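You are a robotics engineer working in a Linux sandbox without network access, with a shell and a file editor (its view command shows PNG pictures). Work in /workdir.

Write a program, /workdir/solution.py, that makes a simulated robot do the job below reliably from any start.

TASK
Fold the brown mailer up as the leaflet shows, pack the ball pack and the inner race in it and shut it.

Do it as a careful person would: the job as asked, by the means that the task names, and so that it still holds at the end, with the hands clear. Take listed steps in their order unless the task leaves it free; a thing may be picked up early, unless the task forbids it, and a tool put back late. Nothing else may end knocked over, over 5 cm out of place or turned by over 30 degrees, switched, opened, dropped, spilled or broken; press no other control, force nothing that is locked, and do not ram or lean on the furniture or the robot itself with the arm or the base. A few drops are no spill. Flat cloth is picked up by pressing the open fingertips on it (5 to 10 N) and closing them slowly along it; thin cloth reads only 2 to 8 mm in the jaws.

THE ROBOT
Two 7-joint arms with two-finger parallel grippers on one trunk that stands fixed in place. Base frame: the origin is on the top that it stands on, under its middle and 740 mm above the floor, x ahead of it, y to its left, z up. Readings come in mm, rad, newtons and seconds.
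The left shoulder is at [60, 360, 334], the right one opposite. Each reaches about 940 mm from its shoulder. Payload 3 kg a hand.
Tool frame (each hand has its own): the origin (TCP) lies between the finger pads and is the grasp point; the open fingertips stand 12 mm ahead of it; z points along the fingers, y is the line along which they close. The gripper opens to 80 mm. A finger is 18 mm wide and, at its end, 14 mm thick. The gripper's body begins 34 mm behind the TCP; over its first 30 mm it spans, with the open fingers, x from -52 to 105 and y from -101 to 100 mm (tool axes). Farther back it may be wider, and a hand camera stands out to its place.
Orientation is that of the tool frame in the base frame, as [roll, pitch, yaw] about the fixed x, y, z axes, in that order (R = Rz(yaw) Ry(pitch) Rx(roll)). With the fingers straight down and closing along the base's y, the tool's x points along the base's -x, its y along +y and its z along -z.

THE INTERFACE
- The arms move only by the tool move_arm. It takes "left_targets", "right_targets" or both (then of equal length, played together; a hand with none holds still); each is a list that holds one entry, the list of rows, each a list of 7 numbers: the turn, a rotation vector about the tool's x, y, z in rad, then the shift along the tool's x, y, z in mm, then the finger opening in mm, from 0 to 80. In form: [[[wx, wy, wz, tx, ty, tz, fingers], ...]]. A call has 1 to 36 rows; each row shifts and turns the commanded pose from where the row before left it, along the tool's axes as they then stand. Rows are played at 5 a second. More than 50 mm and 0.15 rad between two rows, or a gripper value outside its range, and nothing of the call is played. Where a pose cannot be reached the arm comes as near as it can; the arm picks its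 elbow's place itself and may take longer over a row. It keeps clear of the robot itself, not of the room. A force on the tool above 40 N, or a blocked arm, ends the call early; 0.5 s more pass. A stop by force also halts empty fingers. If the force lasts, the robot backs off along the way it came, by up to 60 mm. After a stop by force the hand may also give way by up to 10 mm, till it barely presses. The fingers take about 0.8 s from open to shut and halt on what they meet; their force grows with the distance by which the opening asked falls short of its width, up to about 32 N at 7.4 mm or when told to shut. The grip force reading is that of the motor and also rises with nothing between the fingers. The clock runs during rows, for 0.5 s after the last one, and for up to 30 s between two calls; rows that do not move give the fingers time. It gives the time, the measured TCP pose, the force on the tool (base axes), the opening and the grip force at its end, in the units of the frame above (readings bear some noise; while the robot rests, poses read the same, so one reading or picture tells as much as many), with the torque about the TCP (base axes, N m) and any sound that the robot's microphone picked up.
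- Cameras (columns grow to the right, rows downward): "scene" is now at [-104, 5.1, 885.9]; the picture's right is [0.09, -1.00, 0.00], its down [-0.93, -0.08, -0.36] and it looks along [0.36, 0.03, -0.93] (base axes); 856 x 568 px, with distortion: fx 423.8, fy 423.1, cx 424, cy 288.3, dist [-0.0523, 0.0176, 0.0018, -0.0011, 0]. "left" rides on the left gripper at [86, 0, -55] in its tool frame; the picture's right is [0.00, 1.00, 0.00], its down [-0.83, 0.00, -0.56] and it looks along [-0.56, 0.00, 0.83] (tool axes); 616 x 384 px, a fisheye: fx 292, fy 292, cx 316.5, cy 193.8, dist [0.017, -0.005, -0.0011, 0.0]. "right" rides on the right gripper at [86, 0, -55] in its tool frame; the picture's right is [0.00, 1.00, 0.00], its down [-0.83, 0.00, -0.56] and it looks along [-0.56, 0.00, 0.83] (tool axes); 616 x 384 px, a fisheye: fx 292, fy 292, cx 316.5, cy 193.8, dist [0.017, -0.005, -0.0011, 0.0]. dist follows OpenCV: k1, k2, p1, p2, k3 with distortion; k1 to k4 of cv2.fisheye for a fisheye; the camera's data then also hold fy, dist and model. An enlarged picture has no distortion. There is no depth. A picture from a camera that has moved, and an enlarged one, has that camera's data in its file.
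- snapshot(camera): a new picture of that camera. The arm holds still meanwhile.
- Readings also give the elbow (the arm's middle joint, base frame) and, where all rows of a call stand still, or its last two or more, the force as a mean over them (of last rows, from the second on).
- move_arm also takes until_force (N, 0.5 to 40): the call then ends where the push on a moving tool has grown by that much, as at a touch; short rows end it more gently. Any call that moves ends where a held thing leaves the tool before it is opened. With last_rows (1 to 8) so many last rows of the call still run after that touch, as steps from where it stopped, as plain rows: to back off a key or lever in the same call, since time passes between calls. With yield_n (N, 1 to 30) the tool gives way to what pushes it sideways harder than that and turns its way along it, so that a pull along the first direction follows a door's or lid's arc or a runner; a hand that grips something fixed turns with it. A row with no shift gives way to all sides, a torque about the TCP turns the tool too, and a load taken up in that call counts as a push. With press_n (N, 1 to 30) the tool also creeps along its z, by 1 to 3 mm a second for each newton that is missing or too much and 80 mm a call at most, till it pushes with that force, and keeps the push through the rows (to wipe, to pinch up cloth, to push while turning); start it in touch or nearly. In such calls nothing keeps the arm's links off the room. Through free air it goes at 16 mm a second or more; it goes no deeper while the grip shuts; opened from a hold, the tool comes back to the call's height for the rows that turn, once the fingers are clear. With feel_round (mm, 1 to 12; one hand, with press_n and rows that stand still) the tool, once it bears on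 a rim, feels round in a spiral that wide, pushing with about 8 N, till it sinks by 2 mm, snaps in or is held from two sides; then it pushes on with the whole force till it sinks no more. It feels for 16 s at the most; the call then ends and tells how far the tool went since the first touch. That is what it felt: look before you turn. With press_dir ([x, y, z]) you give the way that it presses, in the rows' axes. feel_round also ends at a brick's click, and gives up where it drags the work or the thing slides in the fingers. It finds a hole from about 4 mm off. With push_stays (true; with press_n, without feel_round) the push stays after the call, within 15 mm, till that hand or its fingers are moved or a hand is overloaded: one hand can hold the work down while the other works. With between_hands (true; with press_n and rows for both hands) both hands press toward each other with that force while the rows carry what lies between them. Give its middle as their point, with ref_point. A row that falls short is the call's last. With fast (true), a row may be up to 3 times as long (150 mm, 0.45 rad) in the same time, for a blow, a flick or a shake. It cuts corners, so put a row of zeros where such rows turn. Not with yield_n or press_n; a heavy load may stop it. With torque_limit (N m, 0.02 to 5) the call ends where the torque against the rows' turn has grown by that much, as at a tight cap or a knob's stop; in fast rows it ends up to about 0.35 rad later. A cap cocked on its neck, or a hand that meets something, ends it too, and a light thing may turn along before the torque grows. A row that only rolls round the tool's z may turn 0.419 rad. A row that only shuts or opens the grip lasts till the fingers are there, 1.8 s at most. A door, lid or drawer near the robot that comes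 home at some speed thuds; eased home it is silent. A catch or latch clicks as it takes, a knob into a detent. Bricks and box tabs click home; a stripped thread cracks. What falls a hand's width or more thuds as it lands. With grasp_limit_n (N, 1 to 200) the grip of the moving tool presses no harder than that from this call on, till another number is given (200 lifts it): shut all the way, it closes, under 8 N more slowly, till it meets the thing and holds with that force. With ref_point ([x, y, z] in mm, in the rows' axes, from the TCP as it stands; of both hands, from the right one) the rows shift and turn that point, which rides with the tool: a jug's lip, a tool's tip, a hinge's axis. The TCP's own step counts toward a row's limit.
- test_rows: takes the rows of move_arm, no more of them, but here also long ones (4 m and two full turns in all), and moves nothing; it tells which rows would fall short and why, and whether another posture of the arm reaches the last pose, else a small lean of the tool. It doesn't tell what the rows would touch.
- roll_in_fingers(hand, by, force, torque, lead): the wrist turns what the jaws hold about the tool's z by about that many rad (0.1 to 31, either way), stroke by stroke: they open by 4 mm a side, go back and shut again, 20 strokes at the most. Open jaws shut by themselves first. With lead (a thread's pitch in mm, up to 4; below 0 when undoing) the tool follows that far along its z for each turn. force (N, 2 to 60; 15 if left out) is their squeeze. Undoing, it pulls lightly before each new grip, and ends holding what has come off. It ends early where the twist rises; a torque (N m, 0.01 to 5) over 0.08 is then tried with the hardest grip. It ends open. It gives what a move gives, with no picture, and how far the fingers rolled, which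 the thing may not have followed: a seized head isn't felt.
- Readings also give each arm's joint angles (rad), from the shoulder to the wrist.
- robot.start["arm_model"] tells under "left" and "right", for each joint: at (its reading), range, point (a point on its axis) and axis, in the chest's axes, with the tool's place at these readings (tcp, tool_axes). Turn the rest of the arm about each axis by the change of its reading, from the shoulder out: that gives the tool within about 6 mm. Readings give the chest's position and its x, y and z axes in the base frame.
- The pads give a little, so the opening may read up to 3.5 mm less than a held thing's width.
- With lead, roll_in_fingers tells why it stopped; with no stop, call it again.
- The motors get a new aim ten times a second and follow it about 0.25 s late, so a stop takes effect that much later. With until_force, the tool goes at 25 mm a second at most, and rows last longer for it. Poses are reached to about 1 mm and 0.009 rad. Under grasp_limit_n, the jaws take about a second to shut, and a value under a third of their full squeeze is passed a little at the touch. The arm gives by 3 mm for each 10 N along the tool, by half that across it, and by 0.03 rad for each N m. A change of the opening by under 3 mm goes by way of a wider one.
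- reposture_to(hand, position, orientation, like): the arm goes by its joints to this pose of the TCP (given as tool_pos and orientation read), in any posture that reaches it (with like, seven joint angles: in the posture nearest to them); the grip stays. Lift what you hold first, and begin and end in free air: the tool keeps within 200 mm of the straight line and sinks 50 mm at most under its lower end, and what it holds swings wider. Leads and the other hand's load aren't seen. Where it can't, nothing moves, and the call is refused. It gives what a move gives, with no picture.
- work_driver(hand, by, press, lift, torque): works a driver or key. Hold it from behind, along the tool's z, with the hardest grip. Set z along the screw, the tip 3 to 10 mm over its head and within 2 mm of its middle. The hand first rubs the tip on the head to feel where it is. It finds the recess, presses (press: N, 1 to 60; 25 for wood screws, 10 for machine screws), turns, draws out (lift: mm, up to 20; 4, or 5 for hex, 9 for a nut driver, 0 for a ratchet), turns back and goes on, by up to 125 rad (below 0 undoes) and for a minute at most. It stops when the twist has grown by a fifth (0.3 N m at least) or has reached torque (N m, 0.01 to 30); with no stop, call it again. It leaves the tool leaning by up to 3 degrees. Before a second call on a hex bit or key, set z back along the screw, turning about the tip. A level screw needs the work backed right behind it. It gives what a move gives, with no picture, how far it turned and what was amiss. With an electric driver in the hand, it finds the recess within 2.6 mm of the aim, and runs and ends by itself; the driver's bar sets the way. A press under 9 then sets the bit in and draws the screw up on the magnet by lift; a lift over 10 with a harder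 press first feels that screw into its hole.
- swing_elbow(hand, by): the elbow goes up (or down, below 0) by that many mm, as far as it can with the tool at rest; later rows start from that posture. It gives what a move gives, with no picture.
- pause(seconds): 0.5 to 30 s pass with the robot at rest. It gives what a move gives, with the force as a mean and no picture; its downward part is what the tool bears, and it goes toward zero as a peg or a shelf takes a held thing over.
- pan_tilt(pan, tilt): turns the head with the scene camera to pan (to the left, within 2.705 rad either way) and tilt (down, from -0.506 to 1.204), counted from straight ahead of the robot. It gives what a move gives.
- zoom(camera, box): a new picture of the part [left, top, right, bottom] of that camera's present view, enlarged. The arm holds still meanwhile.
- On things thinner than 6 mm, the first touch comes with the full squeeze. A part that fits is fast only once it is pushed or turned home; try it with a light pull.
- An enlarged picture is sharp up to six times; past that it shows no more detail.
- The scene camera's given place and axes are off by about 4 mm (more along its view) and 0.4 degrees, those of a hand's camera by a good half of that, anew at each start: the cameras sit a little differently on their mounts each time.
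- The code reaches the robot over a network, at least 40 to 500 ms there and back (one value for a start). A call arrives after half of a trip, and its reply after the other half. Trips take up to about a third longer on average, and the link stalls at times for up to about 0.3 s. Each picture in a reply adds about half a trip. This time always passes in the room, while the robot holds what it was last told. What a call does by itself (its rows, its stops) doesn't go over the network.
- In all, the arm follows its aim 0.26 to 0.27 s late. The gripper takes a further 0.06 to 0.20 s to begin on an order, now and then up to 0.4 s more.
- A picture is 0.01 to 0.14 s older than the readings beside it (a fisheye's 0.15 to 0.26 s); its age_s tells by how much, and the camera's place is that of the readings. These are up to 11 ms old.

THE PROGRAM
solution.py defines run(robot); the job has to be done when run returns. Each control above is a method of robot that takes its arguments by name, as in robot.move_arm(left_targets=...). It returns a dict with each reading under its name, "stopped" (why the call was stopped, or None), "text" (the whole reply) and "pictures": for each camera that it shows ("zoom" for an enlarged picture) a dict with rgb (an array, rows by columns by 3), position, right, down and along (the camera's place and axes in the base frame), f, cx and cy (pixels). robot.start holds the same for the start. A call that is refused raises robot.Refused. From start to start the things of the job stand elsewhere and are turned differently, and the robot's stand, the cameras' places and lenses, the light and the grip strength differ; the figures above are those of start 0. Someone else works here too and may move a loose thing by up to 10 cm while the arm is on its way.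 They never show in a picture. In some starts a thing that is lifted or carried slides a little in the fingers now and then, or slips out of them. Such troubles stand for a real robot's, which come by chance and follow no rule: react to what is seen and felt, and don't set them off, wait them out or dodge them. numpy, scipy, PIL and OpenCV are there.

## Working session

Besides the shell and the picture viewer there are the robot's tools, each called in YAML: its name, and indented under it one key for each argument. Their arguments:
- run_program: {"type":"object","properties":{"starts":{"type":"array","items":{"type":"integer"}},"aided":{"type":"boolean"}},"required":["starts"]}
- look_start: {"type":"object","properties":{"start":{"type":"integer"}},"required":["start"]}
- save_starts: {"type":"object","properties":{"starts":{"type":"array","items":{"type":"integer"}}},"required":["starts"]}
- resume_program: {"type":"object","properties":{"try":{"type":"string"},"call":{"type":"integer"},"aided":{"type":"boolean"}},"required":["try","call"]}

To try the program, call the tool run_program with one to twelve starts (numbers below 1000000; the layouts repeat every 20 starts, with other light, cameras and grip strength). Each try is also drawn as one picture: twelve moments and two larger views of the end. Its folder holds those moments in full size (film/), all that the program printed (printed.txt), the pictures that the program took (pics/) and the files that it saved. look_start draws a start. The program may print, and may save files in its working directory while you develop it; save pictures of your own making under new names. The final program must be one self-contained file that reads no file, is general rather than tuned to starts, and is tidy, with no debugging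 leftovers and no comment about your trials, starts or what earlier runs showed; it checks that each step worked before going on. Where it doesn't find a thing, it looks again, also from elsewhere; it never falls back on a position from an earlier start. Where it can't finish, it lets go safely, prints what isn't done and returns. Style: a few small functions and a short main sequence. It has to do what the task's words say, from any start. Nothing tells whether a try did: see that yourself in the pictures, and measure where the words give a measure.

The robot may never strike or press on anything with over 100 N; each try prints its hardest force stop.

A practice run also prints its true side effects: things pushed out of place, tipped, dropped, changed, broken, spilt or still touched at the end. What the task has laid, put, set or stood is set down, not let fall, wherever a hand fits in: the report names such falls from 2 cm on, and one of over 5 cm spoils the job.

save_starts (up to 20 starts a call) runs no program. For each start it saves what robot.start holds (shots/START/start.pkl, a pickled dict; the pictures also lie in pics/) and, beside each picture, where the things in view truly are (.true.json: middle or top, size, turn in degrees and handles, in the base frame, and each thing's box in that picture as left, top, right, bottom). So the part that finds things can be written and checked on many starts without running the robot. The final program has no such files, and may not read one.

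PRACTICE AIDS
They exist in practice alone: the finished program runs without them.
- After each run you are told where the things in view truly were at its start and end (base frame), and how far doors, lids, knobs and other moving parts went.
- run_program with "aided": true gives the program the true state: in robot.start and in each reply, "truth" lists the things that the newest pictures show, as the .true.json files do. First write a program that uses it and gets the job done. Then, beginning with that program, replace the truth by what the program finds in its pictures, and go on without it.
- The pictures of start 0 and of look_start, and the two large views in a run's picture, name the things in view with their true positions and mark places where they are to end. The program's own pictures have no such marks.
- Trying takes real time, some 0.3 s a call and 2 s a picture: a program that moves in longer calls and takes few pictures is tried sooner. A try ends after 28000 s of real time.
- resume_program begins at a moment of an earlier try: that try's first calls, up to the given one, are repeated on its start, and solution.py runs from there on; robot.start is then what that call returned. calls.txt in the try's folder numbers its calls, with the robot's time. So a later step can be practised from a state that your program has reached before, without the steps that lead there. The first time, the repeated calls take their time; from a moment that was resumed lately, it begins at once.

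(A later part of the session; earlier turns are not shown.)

View /workdir/runs/045_start6/film.png

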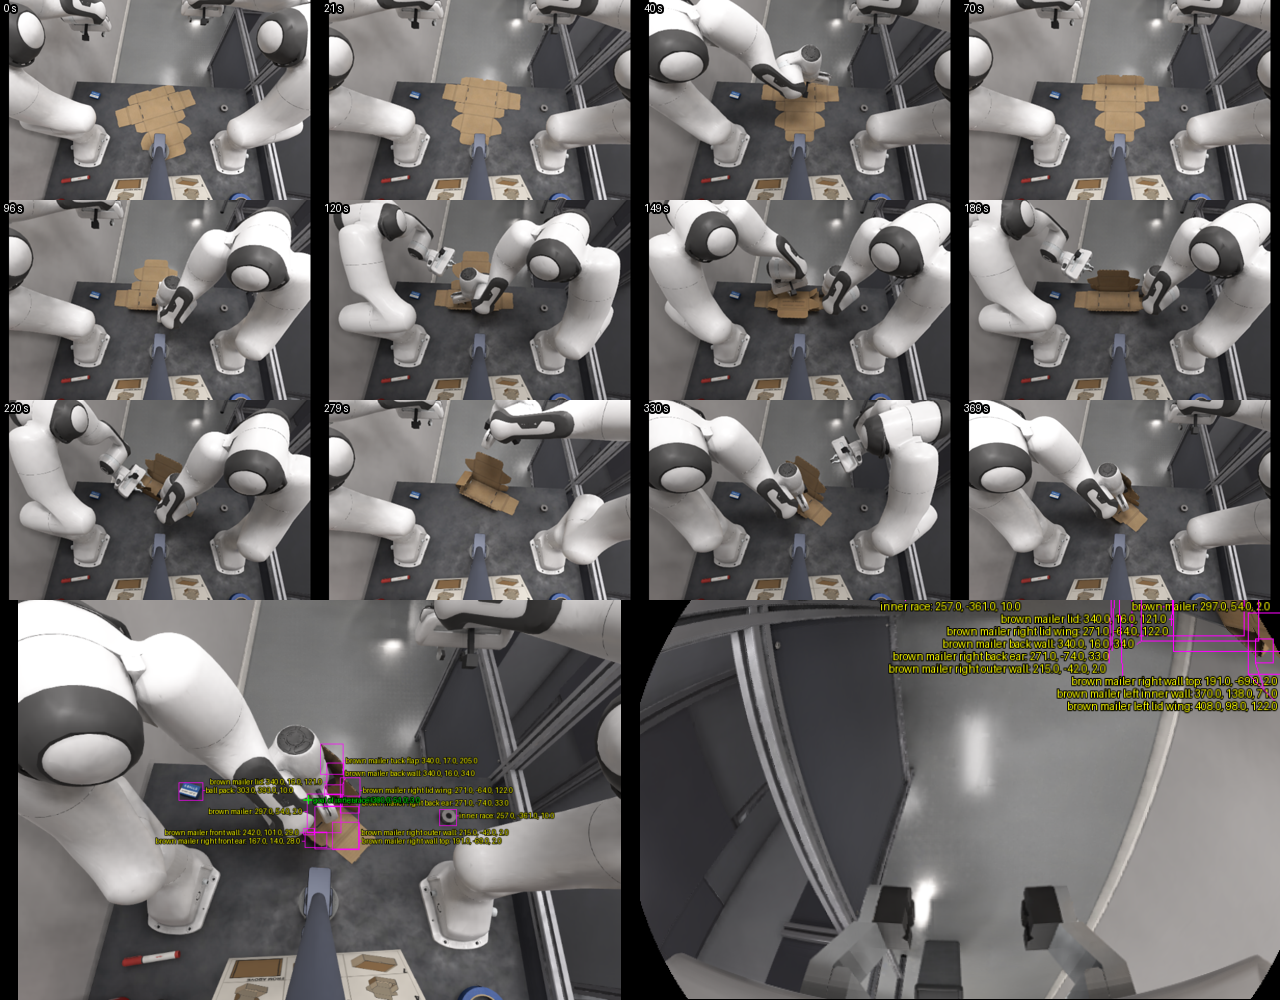

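```bash
cd /workdir; ls dev; cat solution.py; wc -l dev/*.py
```

```text
MUJOCO_LOG.TXT
__pycache__
core.py
drive.py
fitik.py
g1.py
g10.py
g11.py
g2.py
g3.py
g4.py
g5.py
g6.py
g7.py
g8.py
g9.py
ghost.py
hand.pkl
job.py
job_v1.py
job_v2.py
job_v3.py
kin.py
lg.sh
lib.py
log.txt
mont.py
ortho.py
post.py
r1.py
stages.py
starts.py
t1.py
t2.py
t3.py
t4.py
t5.py
t6.py
t7.py
t8.py
twin.py
v1.py
v2.py
vision.py
import sys; sys.path.insert(0,'/workdir/dev')
from stages import *
def run(robot):
    arms,eyes=begin(robot); arms.bearing.add(LEFT)
    here=station(eyes,RIGHT)
    try:
        arms.robot.chunk=5
        roll_in(arms,RIGHT,here); arms.robot.chunk=0; arms.robot.snapshot(camera='right'); rest(arms,RIGHT)
        if 'click' not in open('log.txt').read(): return
        leave(arms,LEFT,slide(arms,LEFT,here,PACK))
        packing(arms,eyes)
        wing(arms,eyes,RIGHT); wing(arms,eyes,LEFT,Place(320,0,0),SHUT)
        arms.robot.chunk=8
        closing(arms,eyes)
        arms.robot.pause(seconds=3)
    except Failed as e: print('FAILED',e)
    eyes.box()
   228 dev/core.py
    50 dev/drive.py
    27 dev/fitik.py
     7 dev/g1.py
    42 dev/g10.py
    16 dev/g11.py
     5 dev/g2.py
     7 dev/g3.py
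    22 dev/g4.py
    10 dev/g5.py
    16 dev/g6.py
     9 dev/g7.py
    10 dev/g8.py
    19 dev/g9.py
    73 dev/ghost.py
   285 dev/job.py
   187 dev/job_v1.py
   206 dev/job_v2.py
   194 dev/job_v3.py
    44 dev/kin.py
   105 dev/lib.py
    13 dev/mont.py
    22 dev/ortho.py
    42 dev/post.py
    16 dev/r1.py
    24 dev/stages.py
    12 dev/starts.py
    13 dev/t1.py
    13 dev/t2.py
    13 dev/t3.py
    13 dev/t4.py
    15 dev/t5.py
    10 dev/t6.py
     9 dev/t7.py
    14 dev/t8.py
   185 dev/twin.py
    12 dev/v1.py
     7 dev/v2.py
   123 dev/vision.py
  2118 total
```

```bash
cd /workdir/dev; cat core.py
```

```text
import re

import numpy as np
import cv2
from scipy.optimize import minimize
from scipy.spatial.transform import Rotation

X, Y, Z = np.eye(3)
LEFT, RIGHT = 1, -1
NAME = {LEFT: "left", RIGHT: "right"}
DOWN = np.diag([-1.0, 1.0, -1.0])
CELL, STIFFNESS = 538, 3.1


class Failed(Exception):
    """A step did not do what it should."""


def vec(*v):
    return np.array(v, float)


def rot(axis, degrees):
    return Rotation.from_rotvec(np.radians(degrees) * axis).as_matrix()


def lean(azimuth, pitch):
    """Fingers down, the wrist leaning by pitch toward azimuth, the camera on the other side."""
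    return rot(Z, azimuth) @ rot(Y, pitch) @ DOWN


def between(a, b, step, turn):
    """Poses on the straight way from pose a to pose b, without a."""
    w = Rotation.from_matrix(a[1].T @ b[1]).as_rotvec()
    n = int(max(1, np.ceil(np.linalg.norm(b[0] - a[0]) / step), np.ceil(np.linalg.norm(w) / turn)))
    return [(a[0] + (b[0] - a[0]) * k / n, a[1] @ Rotation.from_rotvec(w * k / n).as_matrix())
            for k in range(1, n + 1)]


class Place:
    """A level frame on the table."""

    def __init__(self, x, y, heading):
        self.at, self.heading, self.axes = vec(x, y, 0), (heading + 180) % 360 - 180, rot(Z, heading)

    def point(self, *p):
        return self.at + self.axes @ np.ravel(p)

    def local(self, p):
        return (p - self.at) @ self.axes

    def pose(self, p, axes):
        return self.point(p), self.axes @ axes

    def turned(self, degrees):
        return Place(*self.at[:2], self.heading + degrees)


class Chain:
    """The links of one arm, worked out for many postures at once."""

    def __init__(self, start, hand):
        model, chest = start["arm_model"][NAME[hand]], np.array(start["chest position"])
        self.hand, self.at, self.axis = hand, np.array(model["at"]), np.array(model["axis"])
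        self.point, self.tcp = model["point"] + chest, model["tcp"] + chest
        self.tool, (self.low, self.high) = np.array(model["tool_axes"]).T, np.array(model["range"]).T

    def place(self, q):
        turn, shift, points, axes = np.tile(np.eye(3), (len(q), 1, 1)), 0, [], []
        for j in range(7):
            points.append(turn @ self.point[j] + shift)
            axes.append(turn @ self.axis[j])
            turn = turn @ Rotation.from_rotvec(np.outer(q[:, j] - self.at[j], self.axis[j])).as_matrix()
            shift = points[-1] - turn @ self.point[j]
        return np.stack(points, 1), np.stack(axes, 1), turn @ self.tcp + shift, turn @ self.tool

    def follow(self, q, pose, steps):
        """Goes to a pose with the least turning of the joints, as the arm itself does."""
        for _ in range(steps):
            points, axes, p, tool = self.place(q)
            miss = np.hstack([(pose[0] - p) / 300, Rotation.from_matrix(pose[1] @ tool.transpose(0, 2, 1)).as_rotvec()])
            jacobian = np.concatenate([np.cross(axes, p[:, None] - points) / 300, axes], 2)
            change = jacobian @ np.linalg.solve(jacobian.transpose(0, 2, 1) @ jacobian + 1e-4 * np.eye(6), miss[..., None])
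            q = q + change[..., 0] / np.maximum(1, abs(change).max(1) / 0.4)
        return q, np.linalg.norm(miss, axis=1)

    def balls(self, q):
        """Middles and radii of balls that fill the arm, from the upper arm to the hand."""
        points, axes, p, tool = self.place(q)
        elbow, wrist, flange, along = points[:, 3], points[:, 4], points[:, 6], tool[..., 2]
        fore = axes[:, 4] * np.sign(((wrist - elbow) * axes[:, 4]).sum(1, keepdims=True))
        bulge, over = 70 * axes[:, 5], flange - 135 * along
        balls = [((points[:, 1] + points[:, 2]) / 2, 62), (points[:, 2], 60), (elbow + 62 * axes[:, 3], 56), (elbow - 62 * axes[:, 3], 56),
                 (wrist - 290 * fore, 58), (wrist - 170 * fore + 0.8 * bulge, 48), (wrist + bulge, 52), (wrist - bulge / 6, 52),
                 ((wrist + over) / 2 - bulge / 5, 46), (over, 48), (flange - 85 * along, 46), (flange - 30 * along, 46)]
        balls += [(p + tool @ ball[:3], ball[3]) for ball in ([0, 75, -62, 28], [0, -75, -62, 28], [0, 0, -55, 36], [94, 0, -66, 24])]
        return np.stack([ball[0] for ball in balls], 1), vec(*[ball[1] for ball in balls])

    def gaps(self, q, others):
        """Clearances in mm to all that the arm has to keep off."""
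        middles, radii = self.balls(q)
        x, y, z = np.moveaxis(middles, 2, 0)
        foot = np.hypot(np.hypot(x - self.point[0, 0], abs(y) - abs(self.point[0, 1])), np.maximum(z - 334, 0))
        return {"cell": CELL - abs(y) - radii, "post": np.hypot(x - 425, y + CELL) - 35 - radii, "mast": np.hypot(x, y) - 45 - radii,
                "leaflet": np.maximum(x + 96, z - 400) - radii, "table": (np.maximum(z, x - 412) - radii)[:, :12] + 10,
                "foot": (foot - 80 - radii)[:, 4:], "elbow": y[:, 2:4] * self.hand - np.minimum(110, y[:, 14:15] * self.hand + 220), "twist": 150 * (1.7 - abs(q[:, 2:3])),
                "stops": 150 * np.minimum(q - self.low, self.high - q),
                "arm": (np.linalg.norm(middles[:, :, None] - others[0], axis=3) - radii[:, None] - others[1]).min(2)}

    def room(self, q, others):
        return np.stack([gap.min(1) for gap in self.gaps(q, others).values()])

    def best_posture(self, now, poses, others):
        """The posture at the first pose that leaves most room on the way there and through the other poses, and that room."""
        seeds = np.random.default_rng(0).uniform([-1.3, 0, -1.3, 1.8, -1.4, 0.3, -3.4], [1.6, 0.8, 1.6, 2.8, 1.4, 1.8, 1.9], (160, 7))
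        first, miss = self.follow(np.vstack([now, seeds]), poses[0], 25)
        first = first[miss < 0.003]
        if not len(first):
            return None, -np.inf
        rooms, start = [], self.place(now[None])[2]
        for share in np.linspace(0.15, 1, 7):
            q = now + share * (first - now)
            astray = np.linalg.norm(self.place(q)[2] - start - share * (poses[0][0] - start), axis=1)
            rooms.append([*self.room(q, others) + max(0.4 - share, 0) * 60, 110 - astray])
        q = first
        for a, b in zip(poses, poses[1:]):
            for pose in between(a, b, 40, 0.2):
                q, miss = self.follow(q, pose, 3)
                rooms.append([*self.room(q, others), 45 - 3000 * np.maximum(miss - 0.003, 0)])
        room = 45 - np.linalg.norm(np.maximum(45 - np.min(rooms, 0), 0), 4, axis=0)
        best = np.argmax(room - 2 * np.linalg.norm(first - now, axis=1) - 3 * abs(first[:, 2]))
        return first[best], room[best]


class Arms:
    """Keeps the commanded poses and plays ways through (position, axes[, opening]) stops."""

    def __init__(self, robot):
        self.robot, self.reading = robot, robot.start
        self.chain = {h: Chain(robot.start, h) for h in NAME}
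        self.aim = {h: self.pose(h) for h in NAME}
        self.opening = {h: float(np.clip(self.read(h, "finger_gap"), 0, 80)) for h in NAME}
        self.bearing = set()

    def read(self, hand, what):
        return np.array(self.reading[f"{NAME[hand]}_{what}"], float)

    def pose(self, hand):
        return self.read(hand, "tool_pos"), Rotation.from_euler("xyz", self.read(hand, "orientation")).as_matrix()

    def track(self, hand, stops, step, turn):
        """One (position, axes, opening) for each row."""
        track = [(*self.aim[hand], self.opening[hand])]
        for stop in stops:
            way, gap = between(track[-1], stop, step, turn), track[-1][2]
            gaps = np.linspace(gap, stop[2] if len(stop) > 2 else gap, len(way) + 1)[1:]
            track += [(*pose, gap) for pose, gap in zip(way, gaps)]
        return track[1:]

    def rows(self, hand, track):
        rows = []
        for p, axes, gap in track:
            p0, axes0 = self.aim[hand]
            rows.append([*Rotation.from_matrix(axes0.T @ axes).as_rotvec(), *(p - p0) @ axes0, gap])
            self.aim[hand], self.opening[hand] = (p, axes), gap
        return [np.array(rows).tolist()]

    def play(self, ways, step=40, turn=0.13, jolts=2, **options):
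        """Moves the hands together, going on gently after a short jolt. Returns whether a touch that was asked for ended it."""
        tracks = {h: [(*self.aim[h], self.opening[h])] for h in self.bearing}
        tracks.update({h: self.track(h, stops, step, turn) for h, stops in ways.items()})
        while count := max(map(len, tracks.values())):
            tracks = {h: t + t[-1:] * (count - len(t)) for h, t in tracks.items()}
            self.reading = self.robot.move_arm(**{f"{NAME[h]}_targets": self.rows(h, t[:36]) for h, t in tracks.items()}, **options)
            stopped = self.reading["stopped"] or ("out of reach" if "out of reach" in self.reading["text"] else "")
            self.aim.update({h: self.pose(h) for h in NAME if stopped or h not in tracks})
            if "as much as was asked" in stopped:
                return True
            if not stopped:
                tracks = {h: t[36:] for h, t in tracks.items()}
                continue
            row, jolts = re.search(r"row (\d+).*(passed its limit|left the tool)", stopped), jolts - 1
            if not row or jolts < 0:
                raise Failed(stopped)
            k = max(int(row[1]) - 2, 0)
            back = {h: between(self.aim[h], t[k], 1.5, 0.03) for h, t in tracks.items()}
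            count = max(map(len, back.values()))
            tracks = {h: [(*pose, t[k][2]) for pose in back[h] + back[h][-1:] * (count - len(back[h]))] + t[k:] for h, t in tracks.items()}
        return False

    def go(self, hand, *stops, **options):
        return self.play({hand: stops}, **options)

    def shifted(self, hand, *by):
        return self.aim[hand][0] + np.ravel(by), self.aim[hand][1]

    def fingers(self, hand, opening, **options):
        self.go(hand, *[(*self.aim[hand], opening)] * 4, **options)
        return float(self.read(hand, "finger_gap"))

    def touch_down(self, hand, depth, force=2.5):
        if not self.go(hand, self.shifted(hand, 0, 0, -depth), step=0.7, until_force=force):
            raise Failed("nothing under the fingers")

    def press(self, hand, force):
        """Bears down on what the hand touches, and keeps that up while the other hand works."""
        self.go(hand, self.shifted(hand, 0, 0, -force / STIFFNESS), step=0.7)
        self.bearing.add(hand)

    def plan(self, hand, poses):
        others = self.chain[-hand].balls(self.read(-hand, "joint angles")[None])
        return self.chain[hand].best_posture(self.read(hand, "joint angles"), poses, others)

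    def prepare(self, hand, pose, *later):
        """Goes to a pose through free air, in a posture that suits the later ones."""
        like, _ = self.plan(hand, [pose, *later])
        if like is None:
            raise Failed("a pose is out of reach")
        self.reading = self.robot.reposture_to(
            hand=NAME[hand], position=pose[0].tolist(), like=like.tolist(),
            orientation=Rotation.from_matrix(pose[1]).as_euler("xyz").tolist())
        self.aim.update({h: self.pose(h) for h in NAME if h not in self.bearing})


def fingertip(axes, toward, opening=0):
    """From the TCP to the fingers' corner that stands out most in a direction."""
    side = np.tanh(6 * (toward @ axes))
    return axes @ vec(8 * side[0], (13 + opening / 2) * side[1], 11.5)
```

```bash
cd /workdir/dev; cat job.py
```

```text
from core import *

FRONT, SIDE, HEIGHT, LID = 56.5, 93.0, 66.5, 110.5


def rest(arms, *hands):
    for hand in hands:
        arms.prepare(hand, (vec(540, 290 * hand, 330), DOWN))


def nudge(arms, blank, side, degrees):
    """Pushes one side flap forward by its back edge, so that the blank swings about its other side."""
    hand, edge, pivot = -side, vec(-53.5, 178 * side, 0), vec(-68, -99 * side, 0)
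    start = blank.point(edge - 18 * X)
    axes = lean(hand * np.interp(abs(start[1]), [100, 180], [0, 25]), 40)
    tip = fingertip(axes, -Z) - 2.1 * Z
    start = start - tip
    arms.prepare(hand, (start + vec(170, 0, 130), axes), (start, axes), (start + 200 * X, axes))
    arms.go(hand, (start + 30 * Z, axes, 0), (start + 3 * Z, axes), (start + 3 * Z, axes))
    sag = (arms.aim[hand][0] - arms.pose(hand)[0]) * Z
    way = [blank.point(pivot + rot(Z, -side * a) @ (edge - 5 * X - pivot)) - tip for a in np.linspace(0, degrees, 2 + int(degrees / 3))]
    arms.go(hand, (start + sag + Z, axes), *[(p + sag, axes) for p in (start, *way)], step=9, jolts=5)
    arms.go(hand, arms.shifted(hand, -6, 0, 12), arms.shifted(hand, 80, 0, 190))
    rest(arms, hand)


def bring_to_edge(arms, eyes):
    """Walks the flat blank forward till its front wall juts out over the table's edge."""
    for _ in range(7):
        blank = eyes.flat_blank()
        short = eyes.edge - 62 - 68 - blank.point(-68, 0, 0)[0]
        if short < 18 and abs(blank.heading) < 9:
            return blank
        swing = max(np.degrees(short / 99), abs(blank.heading))
        beyond = min((swing - abs(blank.heading)) / 2, 24)
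        nudge(arms, blank, LEFT if blank.heading > 0 else RIGHT, abs(blank.heading) + (beyond if beyond > 5 else 2 * beyond))
    raise Failed("the blank did not come to the table's edge")


def hold_down(arms, hand, place, point, pitch, force=18, opening=60):
    """Bears on the card with both fingertips."""
    p, axes = place.pose(point, pitch)
    p = p - fingertip(axes, -Z)
    arms.prepare(hand, (p + 130 * Z, axes), (p, axes))
    arms.go(hand, (p + 100 * Z, axes, opening), (p + 5 * Z, axes))
    arms.touch_down(hand, 9)
    arms.press(hand, force)


def lift_off(arms, hand):
    arms.bearing.discard(hand)
    arms.go(hand, arms.shifted(hand, 0, 0, 12), arms.shifted(hand, 0, 0, 115))


def raise_front_wall(arms, blank):
    hand = max(NAME, key=lambda h: blank.point(110, 76 * h, 0)[0])

    def behind(angle, radius=55):
        axes = lean(33 * hand + 0.7 * blank.heading, np.interp(angle, [30, 108], [85, 60]))
        swing = blank.axes @ rot(Y, -angle)
        spot = blank.point(FRONT, 79 * hand, 1.5) + swing @ vec(radius, 0, -1.5)
        return spot - fingertip(axes, swing @ vec(-0.2, 0, 1)), axes

    hold_down(arms, -hand, blank, (-10, 40 * hand, 3), lean(10 * hand, -10))
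    p, axes = behind(0)
    arms.prepare(hand, (p + vec(60, 40 * hand, 130), axes), *map(behind, range(0, 109, 27)))
    arms.go(hand, (p + vec(45, 30 * hand, -10), axes, 0), (p - 8 * Z, axes))
    arms.go(hand, *map(behind, range(0, 109, 4)))
    arms.go(hand, *map(behind, range(100, 40, -8)), (behind(48)[0] + vec(50, 30 * hand, 20), behind(48)[1]))
    lift_off(arms, -hand)
    arms.go(hand, arms.shifted(hand, 0, 0, 110))
    rest(arms, hand, -hand)


def places(box, goals):
    """Places in small steps from the box's through the goals."""
    way = [box]
    for goal in goals:
        last, turn = way[-1], (goal.heading - way[-1].heading + 180) % 360 - 180
        count = 1 + int(max(abs(turn) / 4, np.linalg.norm(goal.at - last.at) / 10))
        way += [Place(*(last.at + k * (goal.at - last.at))[:2], last.heading + k * turn) for k in np.arange(1, count + 1) / count]
    return way


def grip_front_wall(arms, hand, box, slant, offset, above, *goals):
    """Grips the leaning front wall, offset from its middle, so that it can be taken through the goals. Returns the box's new place."""
    height = 16 + 23 * np.cos(np.radians(slant))
    box = Place(*box.point((4.5 - height) * np.tan(np.radians(slant)), 0, 0)[:2], box.heading)
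    way = [place.pose((-FRONT, offset * hand, height), lean(-90 * hand, -10)) for place in places(box, goals)]
    p, axes = way[0]
    clear = p - 0.35 * slant * box.axes[:, 0]
    arms.prepare(hand, (clear + above * Z, axes), *way, (way[-1][0] + 80 * Z, way[-1][1]))
    arms.go(hand, (clear + 70 * Z, axes, 56), (clear + 10 * Z, axes), (p, axes), (p, axes))
    if not 0.5 < arms.fingers(hand, 0) < 6:
        raise Failed("the front wall is not in the fingers")
    arms.go(hand, (vec(*p[:2], arms.pose(hand)[0][2] - 1), axes))
    arms.bearing.add(hand)
    return box


def slide(arms, hand, box, *goals):
    """Takes the gripped box through the goals."""
    p, axes = box.local(arms.aim[hand][0]), box.axes.T @ arms.aim[hand][1]
    arms.go(hand, *[place.pose(p + Z, axes) for place in places(box, goals)], goals[-1].pose(p, axes))
    return goals[-1]


def let_go(arms, hand, opening=70, height=130):
    arms.bearing.discard(hand)
    p, axes = arms.pose(hand)
    arms.go(hand, *[(p + Z, axes, opening)] * 6)
    arms.go(hand, (p + 80 * Z, axes), (vec(*p[:2], height), axes))


def turn_round(arms, eyes, blank):
    x = eyes.edge - 80
    goals = Place(x, 0, 170), Place(x, -30, 135), Place(x, -70, 90), Place(x - 10, -30, 45), Place(x - 26, 0, 12), Place(x - 26, 50, 0)
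    box = grip_front_wall(arms, RIGHT, blank.turned(180), 35, 42, 150, *goals)
    slide(arms, RIGHT, box, *goals)
    let_go(arms, RIGHT)


def raise_back_wall(arms, box):
    """The left hand swings the lid up and right over, so that the back wall stays upright; the right hand holds the blank down."""
    def behind(angle, radius=135, y=118):
        swing, axes = rot(Y, -angle), lean(np.interp(angle, [80, 126], [70, 20]), np.interp(angle, [80, 126, 150], [85, 48, 30]))
        spot = vec(FRONT, y, 1.5) + swing @ vec(radius, 0, -1.5)
        return box.pose(spot - fingertip(axes, swing @ Z), axes)

    hold_down(arms, RIGHT, box, (-24, 10, 3), lean(14, 0))
    over = [*map(behind, range(30, 131, 4)), behind(130, 120, 60), behind(128, 57, 15)]
    p, axes = behind(0)
    arms.prepare(LEFT, (p + vec(50, 30, 140), axes), behind(0), *over[::5], over[-1])
    arms.go(LEFT, (p + vec(30, 40, -18), axes, 0), (p - 18 * Z, axes))
    arms.go(LEFT, *map(behind, range(0, 89, 4)), *map(behind, range(84, 29, -6)))
    lift_off(arms, RIGHT)
    hold_down(arms, RIGHT, box, (0, -198, 3), lean(90, 0), 26, 72)
    arms.go(LEFT, *over, step=12)
    flat = [behind(130 + 1.5 * k, 57 - k / 10, 15) for k in range(25)]
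    arms.go(LEFT, *flat, *flat[-1:] * 11)
    arms.go(LEFT, behind(140, 57, 15), behind(128, 57, 15), step=2)
    arms.go(LEFT, *over[:9:-1], step=12)
    arms.go(LEFT, arms.shifted(LEFT, 30, 15, 0), arms.shifted(LEFT, 60, 15, 110))
    lift_off(arms, RIGHT)


def station(eyes, side):
    return Place(eyes.edge - 48, 15 * side, -28 * side)


def fold_flap(arms, hand, box, end, crease, height, roll, gap):
    """Sweeps an ear or a wing round, then pinches it back on its panel so that it stays in. end: 1 at the back, -1 at the front."""
    def at(inward, y, opening=0, roll=0):
        """Puts the middle of the fingertips there, counted from the crease."""
        axes = rot(Y, -roll) @ lean(90 * hand, 70)
        return (*box.pose(vec(end * (FRONT - inward), (crease + y) * hand, height) - 12 * axes[:, 2], axes), opening)

    arms.go(hand, at(-52, 100), at(-52, 70), at(-50, 40))
    arms.go(hand, at(0, 40), at(33, 37), at(36, 20), at(35, 8), step=9)
    arms.go(hand, at(20, 8, 28, roll), at(3, 8, 66, roll), at(3, 8, 66, roll), at(3, -14.5, 66, roll), step=9)
    arms.go(hand, *[at(3, -14.5, opening, roll) for opening in (55, 44, 33, 24, gap, gap, gap)])
    arms.go(hand, at(3, -14.5, 30, roll), at(3, -14.5, 50, roll), at(3, 30, 50, roll), at(3, 100, 0, roll), step=20)


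def fold_ears(arms, hand, box):
    arms.prepare(hand, *[box.pose(p, lean(90 * hand, 70)) for p in ((-70, 215 * hand, 150), (-55, 85 * hand, 43), (105, 140 * hand, 43))])
    fold_flap(arms, hand, box, -1, 89.5, 38, 0, 10.5)
    fold_flap(arms, hand, box, 1, 89.5, 38, 15, 13)
    arms.go(hand, arms.shifted(hand, 0, 0, 90))


def fold_wing(arms, hand, box):
    arms.prepare(hand, *[box.pose(p, lean(90 * hand, 70)) for p in ((105, 215 * hand, 190), (105, 135 * hand, 126), (20, 80 * hand, 126))])
    fold_flap(arms, hand, box, 1, 82.5, 122, 0, 5)
    arms.go(hand, arms.shifted(hand, 0, 0, 70))


def straddle(hand, box, y, z, tilt=0, opening=80):
    """The pose over a side wall that puts the middle of the inner fingertip at y, z."""
    axes = rot(X, -hand * tilt) @ DOWN
    return (*box.pose(vec(-6, y * hand, z) - axes @ vec(0, -(7 + opening / 2) * hand, 12), axes), opening)


def raise_side(arms, hand, box):
    def at(*where):
        return straddle(hand, box, *where)

    def under(angle):
        spot = vec(0, SIDE, 1.5) + rot(X, angle) @ vec(0, np.interp(angle, [30, 90], [123, 112]), -9)
        return at(*spot[1:], np.interp(angle, [0, 50, 95], [50, 50, 0]), np.interp(angle, [50, 90], [0, 80]))

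    arms.prepare(hand, at(270, 110, 50, 0), at(250, -20, 50, 0), under(0), under(45), under(90), at(50, 80), at(76, 32, 0, 11))
    arms.go(hand, at(250, -20, 50, 0), at(217, -20, 50, 0), at(217, -14, 50, 0))
    arms.go(hand, *map(under, range(-4, 96, 4)))


def roll_in(arms, hand, box):
    def at(*where):
        return straddle(hand, box, *where)

    arms.go(hand, at(85, 113), at(70, 105), at(58, 92), at(52, 78), at(50, 64), at(52, 50, 0, 70), at(54, 36, -2, 52), at(57, 26, -4, 36), step=7)
    arms.go(hand, at(66, 26, -4, 23), at(74, 26, -4, 14), at(80, 26, -4, 7), step=2)
    arms.go(hand, *[at(80, 26, -4, 0)] * 4)
    arms.go(hand, at(79, 26, 0, 6.5), at(79, 16, 0, 6.5), step=1)
    arms.fingers(hand, 0)
    arms.fingers(hand, 24)
    arms.go(hand, at(62, 32, 0, 40), at(62, 32, 0, 40), at(62, 130, 0, 40), at(130, 260, 0, 40))


def way_out(box, hand, axes):
    """From just over the walls up and over the open lid."""
    return [(box.point(-35, -40 * hand, 265), axes), (box.point(60, 0, 320), axes)]


def way_into_box(box, item, hand, axes):
    """From above the item to its grip, low over the table to the box, over the side wall, down and out again."""
    grip, side = item.point(0, 0, 9) - 12 * axes[:, 2], np.sign(box.local(item.at)[1])
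    carry = [box.pose((-10, y * side, z), DOWN) for y, z in ((255, 45), (150, 103), (27, 103), (27, 47), (27, 37), (27, 110))]
    return [(carry[0][0] + 260 * Z, axes), (grip + 110 * Z, axes), (grip, axes), (grip + 22 * Z, axes), (carry[0][0], axes), *carry, *way_out(box, hand, carry[0][1])]


def choose_grip(arms, item, turns, way):
    """The hand and the axes, as upright as may be, that leave the arm room enough along a way."""
    tried = []
    for pitch in 0, 15, -15, 30:
        for hand in NAME:
            for turn in turns:
                axes = lean(item.heading + turn, pitch)
                tried.append((arms.plan(hand, way(hand, axes))[1] - abs(pitch) / 3, len(tried), hand, axes))
        if max(tried)[0] > 0:
            break
    return max(tried)[2:]


def pack(arms, eyes, box, name):
    item = eyes.item(name)
    hand, axes = choose_grip(arms, item, range(0, 360, 90), lambda *grip: way_into_box(box, item, *grip))
    way = way_into_box(box, item, hand, axes)
    arms.prepare(hand, *way)
    arms.go(hand, (*way[1], 80), way[2], way[2])
    width = arms.fingers(hand, 0)
    if width < 25:
        raise Failed(f"the {name} is not in the fingers")
    arms.go(hand, *way[3:9], step=25)
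    arms.go(hand, way[9], step=3)
    arms.fingers(hand, width + 8)
    arms.go(hand, *way[10:])
    rest(arms, hand)


def on_lid(box, angle, along, out, turn, facing):
    """A point of the lid, closed by angle, and the axes of a hand that closes across the lid's crease, turned forward by turn."""
    return box.pose(vec(FRONT, 0, HEIGHT) + rot(Y, -angle) @ vec(out, 0, along), rot(Y, -turn) @ lean(90 * facing, 0))


def crease_tuck(arms, hand, box, facing):
    """Grips the upright tuck and bends it forward."""
    way = [on_lid(box, 0, LID + 48 * np.cos(a), -48 * np.sin(a), np.degrees(a), facing) for a in np.radians(np.linspace(0, 88, 15))]
    p, axes = way[0]
    arms.prepare(hand, (p + 70 * Z, axes), *way[::7], on_lid(box, 0, LID + 10, -110, 88, facing))
    arms.go(hand, (p + 40 * Z, axes, 50), (p, axes))
    if not 0.5 < arms.fingers(hand, 0) < 6:
        raise Failed("the tuck is not in the fingers")
    arms.go(hand, *way, *way[-1:] * 3, *way[-2:6:-1])
    arms.fingers(hand, 40)
    arms.go(hand, arms.shifted(hand, -60 * arms.aim[hand][1][:, 2]))


def shut_lid(arms, hand, box, facing):
    """Takes the tuck's crease between the fingers, leads the tuck in behind the front wall and pushes the lid home."""
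    def at(angle, along, out, opening, turn=None):
        """Puts the inner edge of the rear fingertip there."""
        p, axes = on_lid(box, angle, along, out, angle if turn is None else turn, facing)
        return p - axes @ vec(0, -opening / 2 * facing, 12), axes, opening

    wedge = [at(0, LID + 2 + 43 * np.cos(a), 60 - 43 * np.sin(a), 46) for a in np.radians(np.linspace(10, 90, 11))]
    wedge += [at(0, 103, 13, 42), at(0, 97, 7, 36), at(0, 96, 1.5, 30)]
    swing = [at(angle, 96, 1.5, 30) for angle in range(4, 65, 4)]
    home = [at(64 + k / 2, 96, 1.5, 30, 64 - 4 * k) for k in range(1, 17)] + [at(angle, 96, 1.5, 30, 0) for angle in range(74, 93)]
    arms.prepare(hand, at(0, 215, 52, 46), wedge[-1], swing[7], swing[-1], home[-1])
    arms.go(hand, at(0, 170, 52, 46))
    for way in wedge, swing, home:
        arms.go(hand, *way, step=7)
    arms.go(hand, arms.shifted(hand, 0, 0, 15), step=3)
    arms.go(hand, arms.shifted(hand, 0, 0, 170))
```

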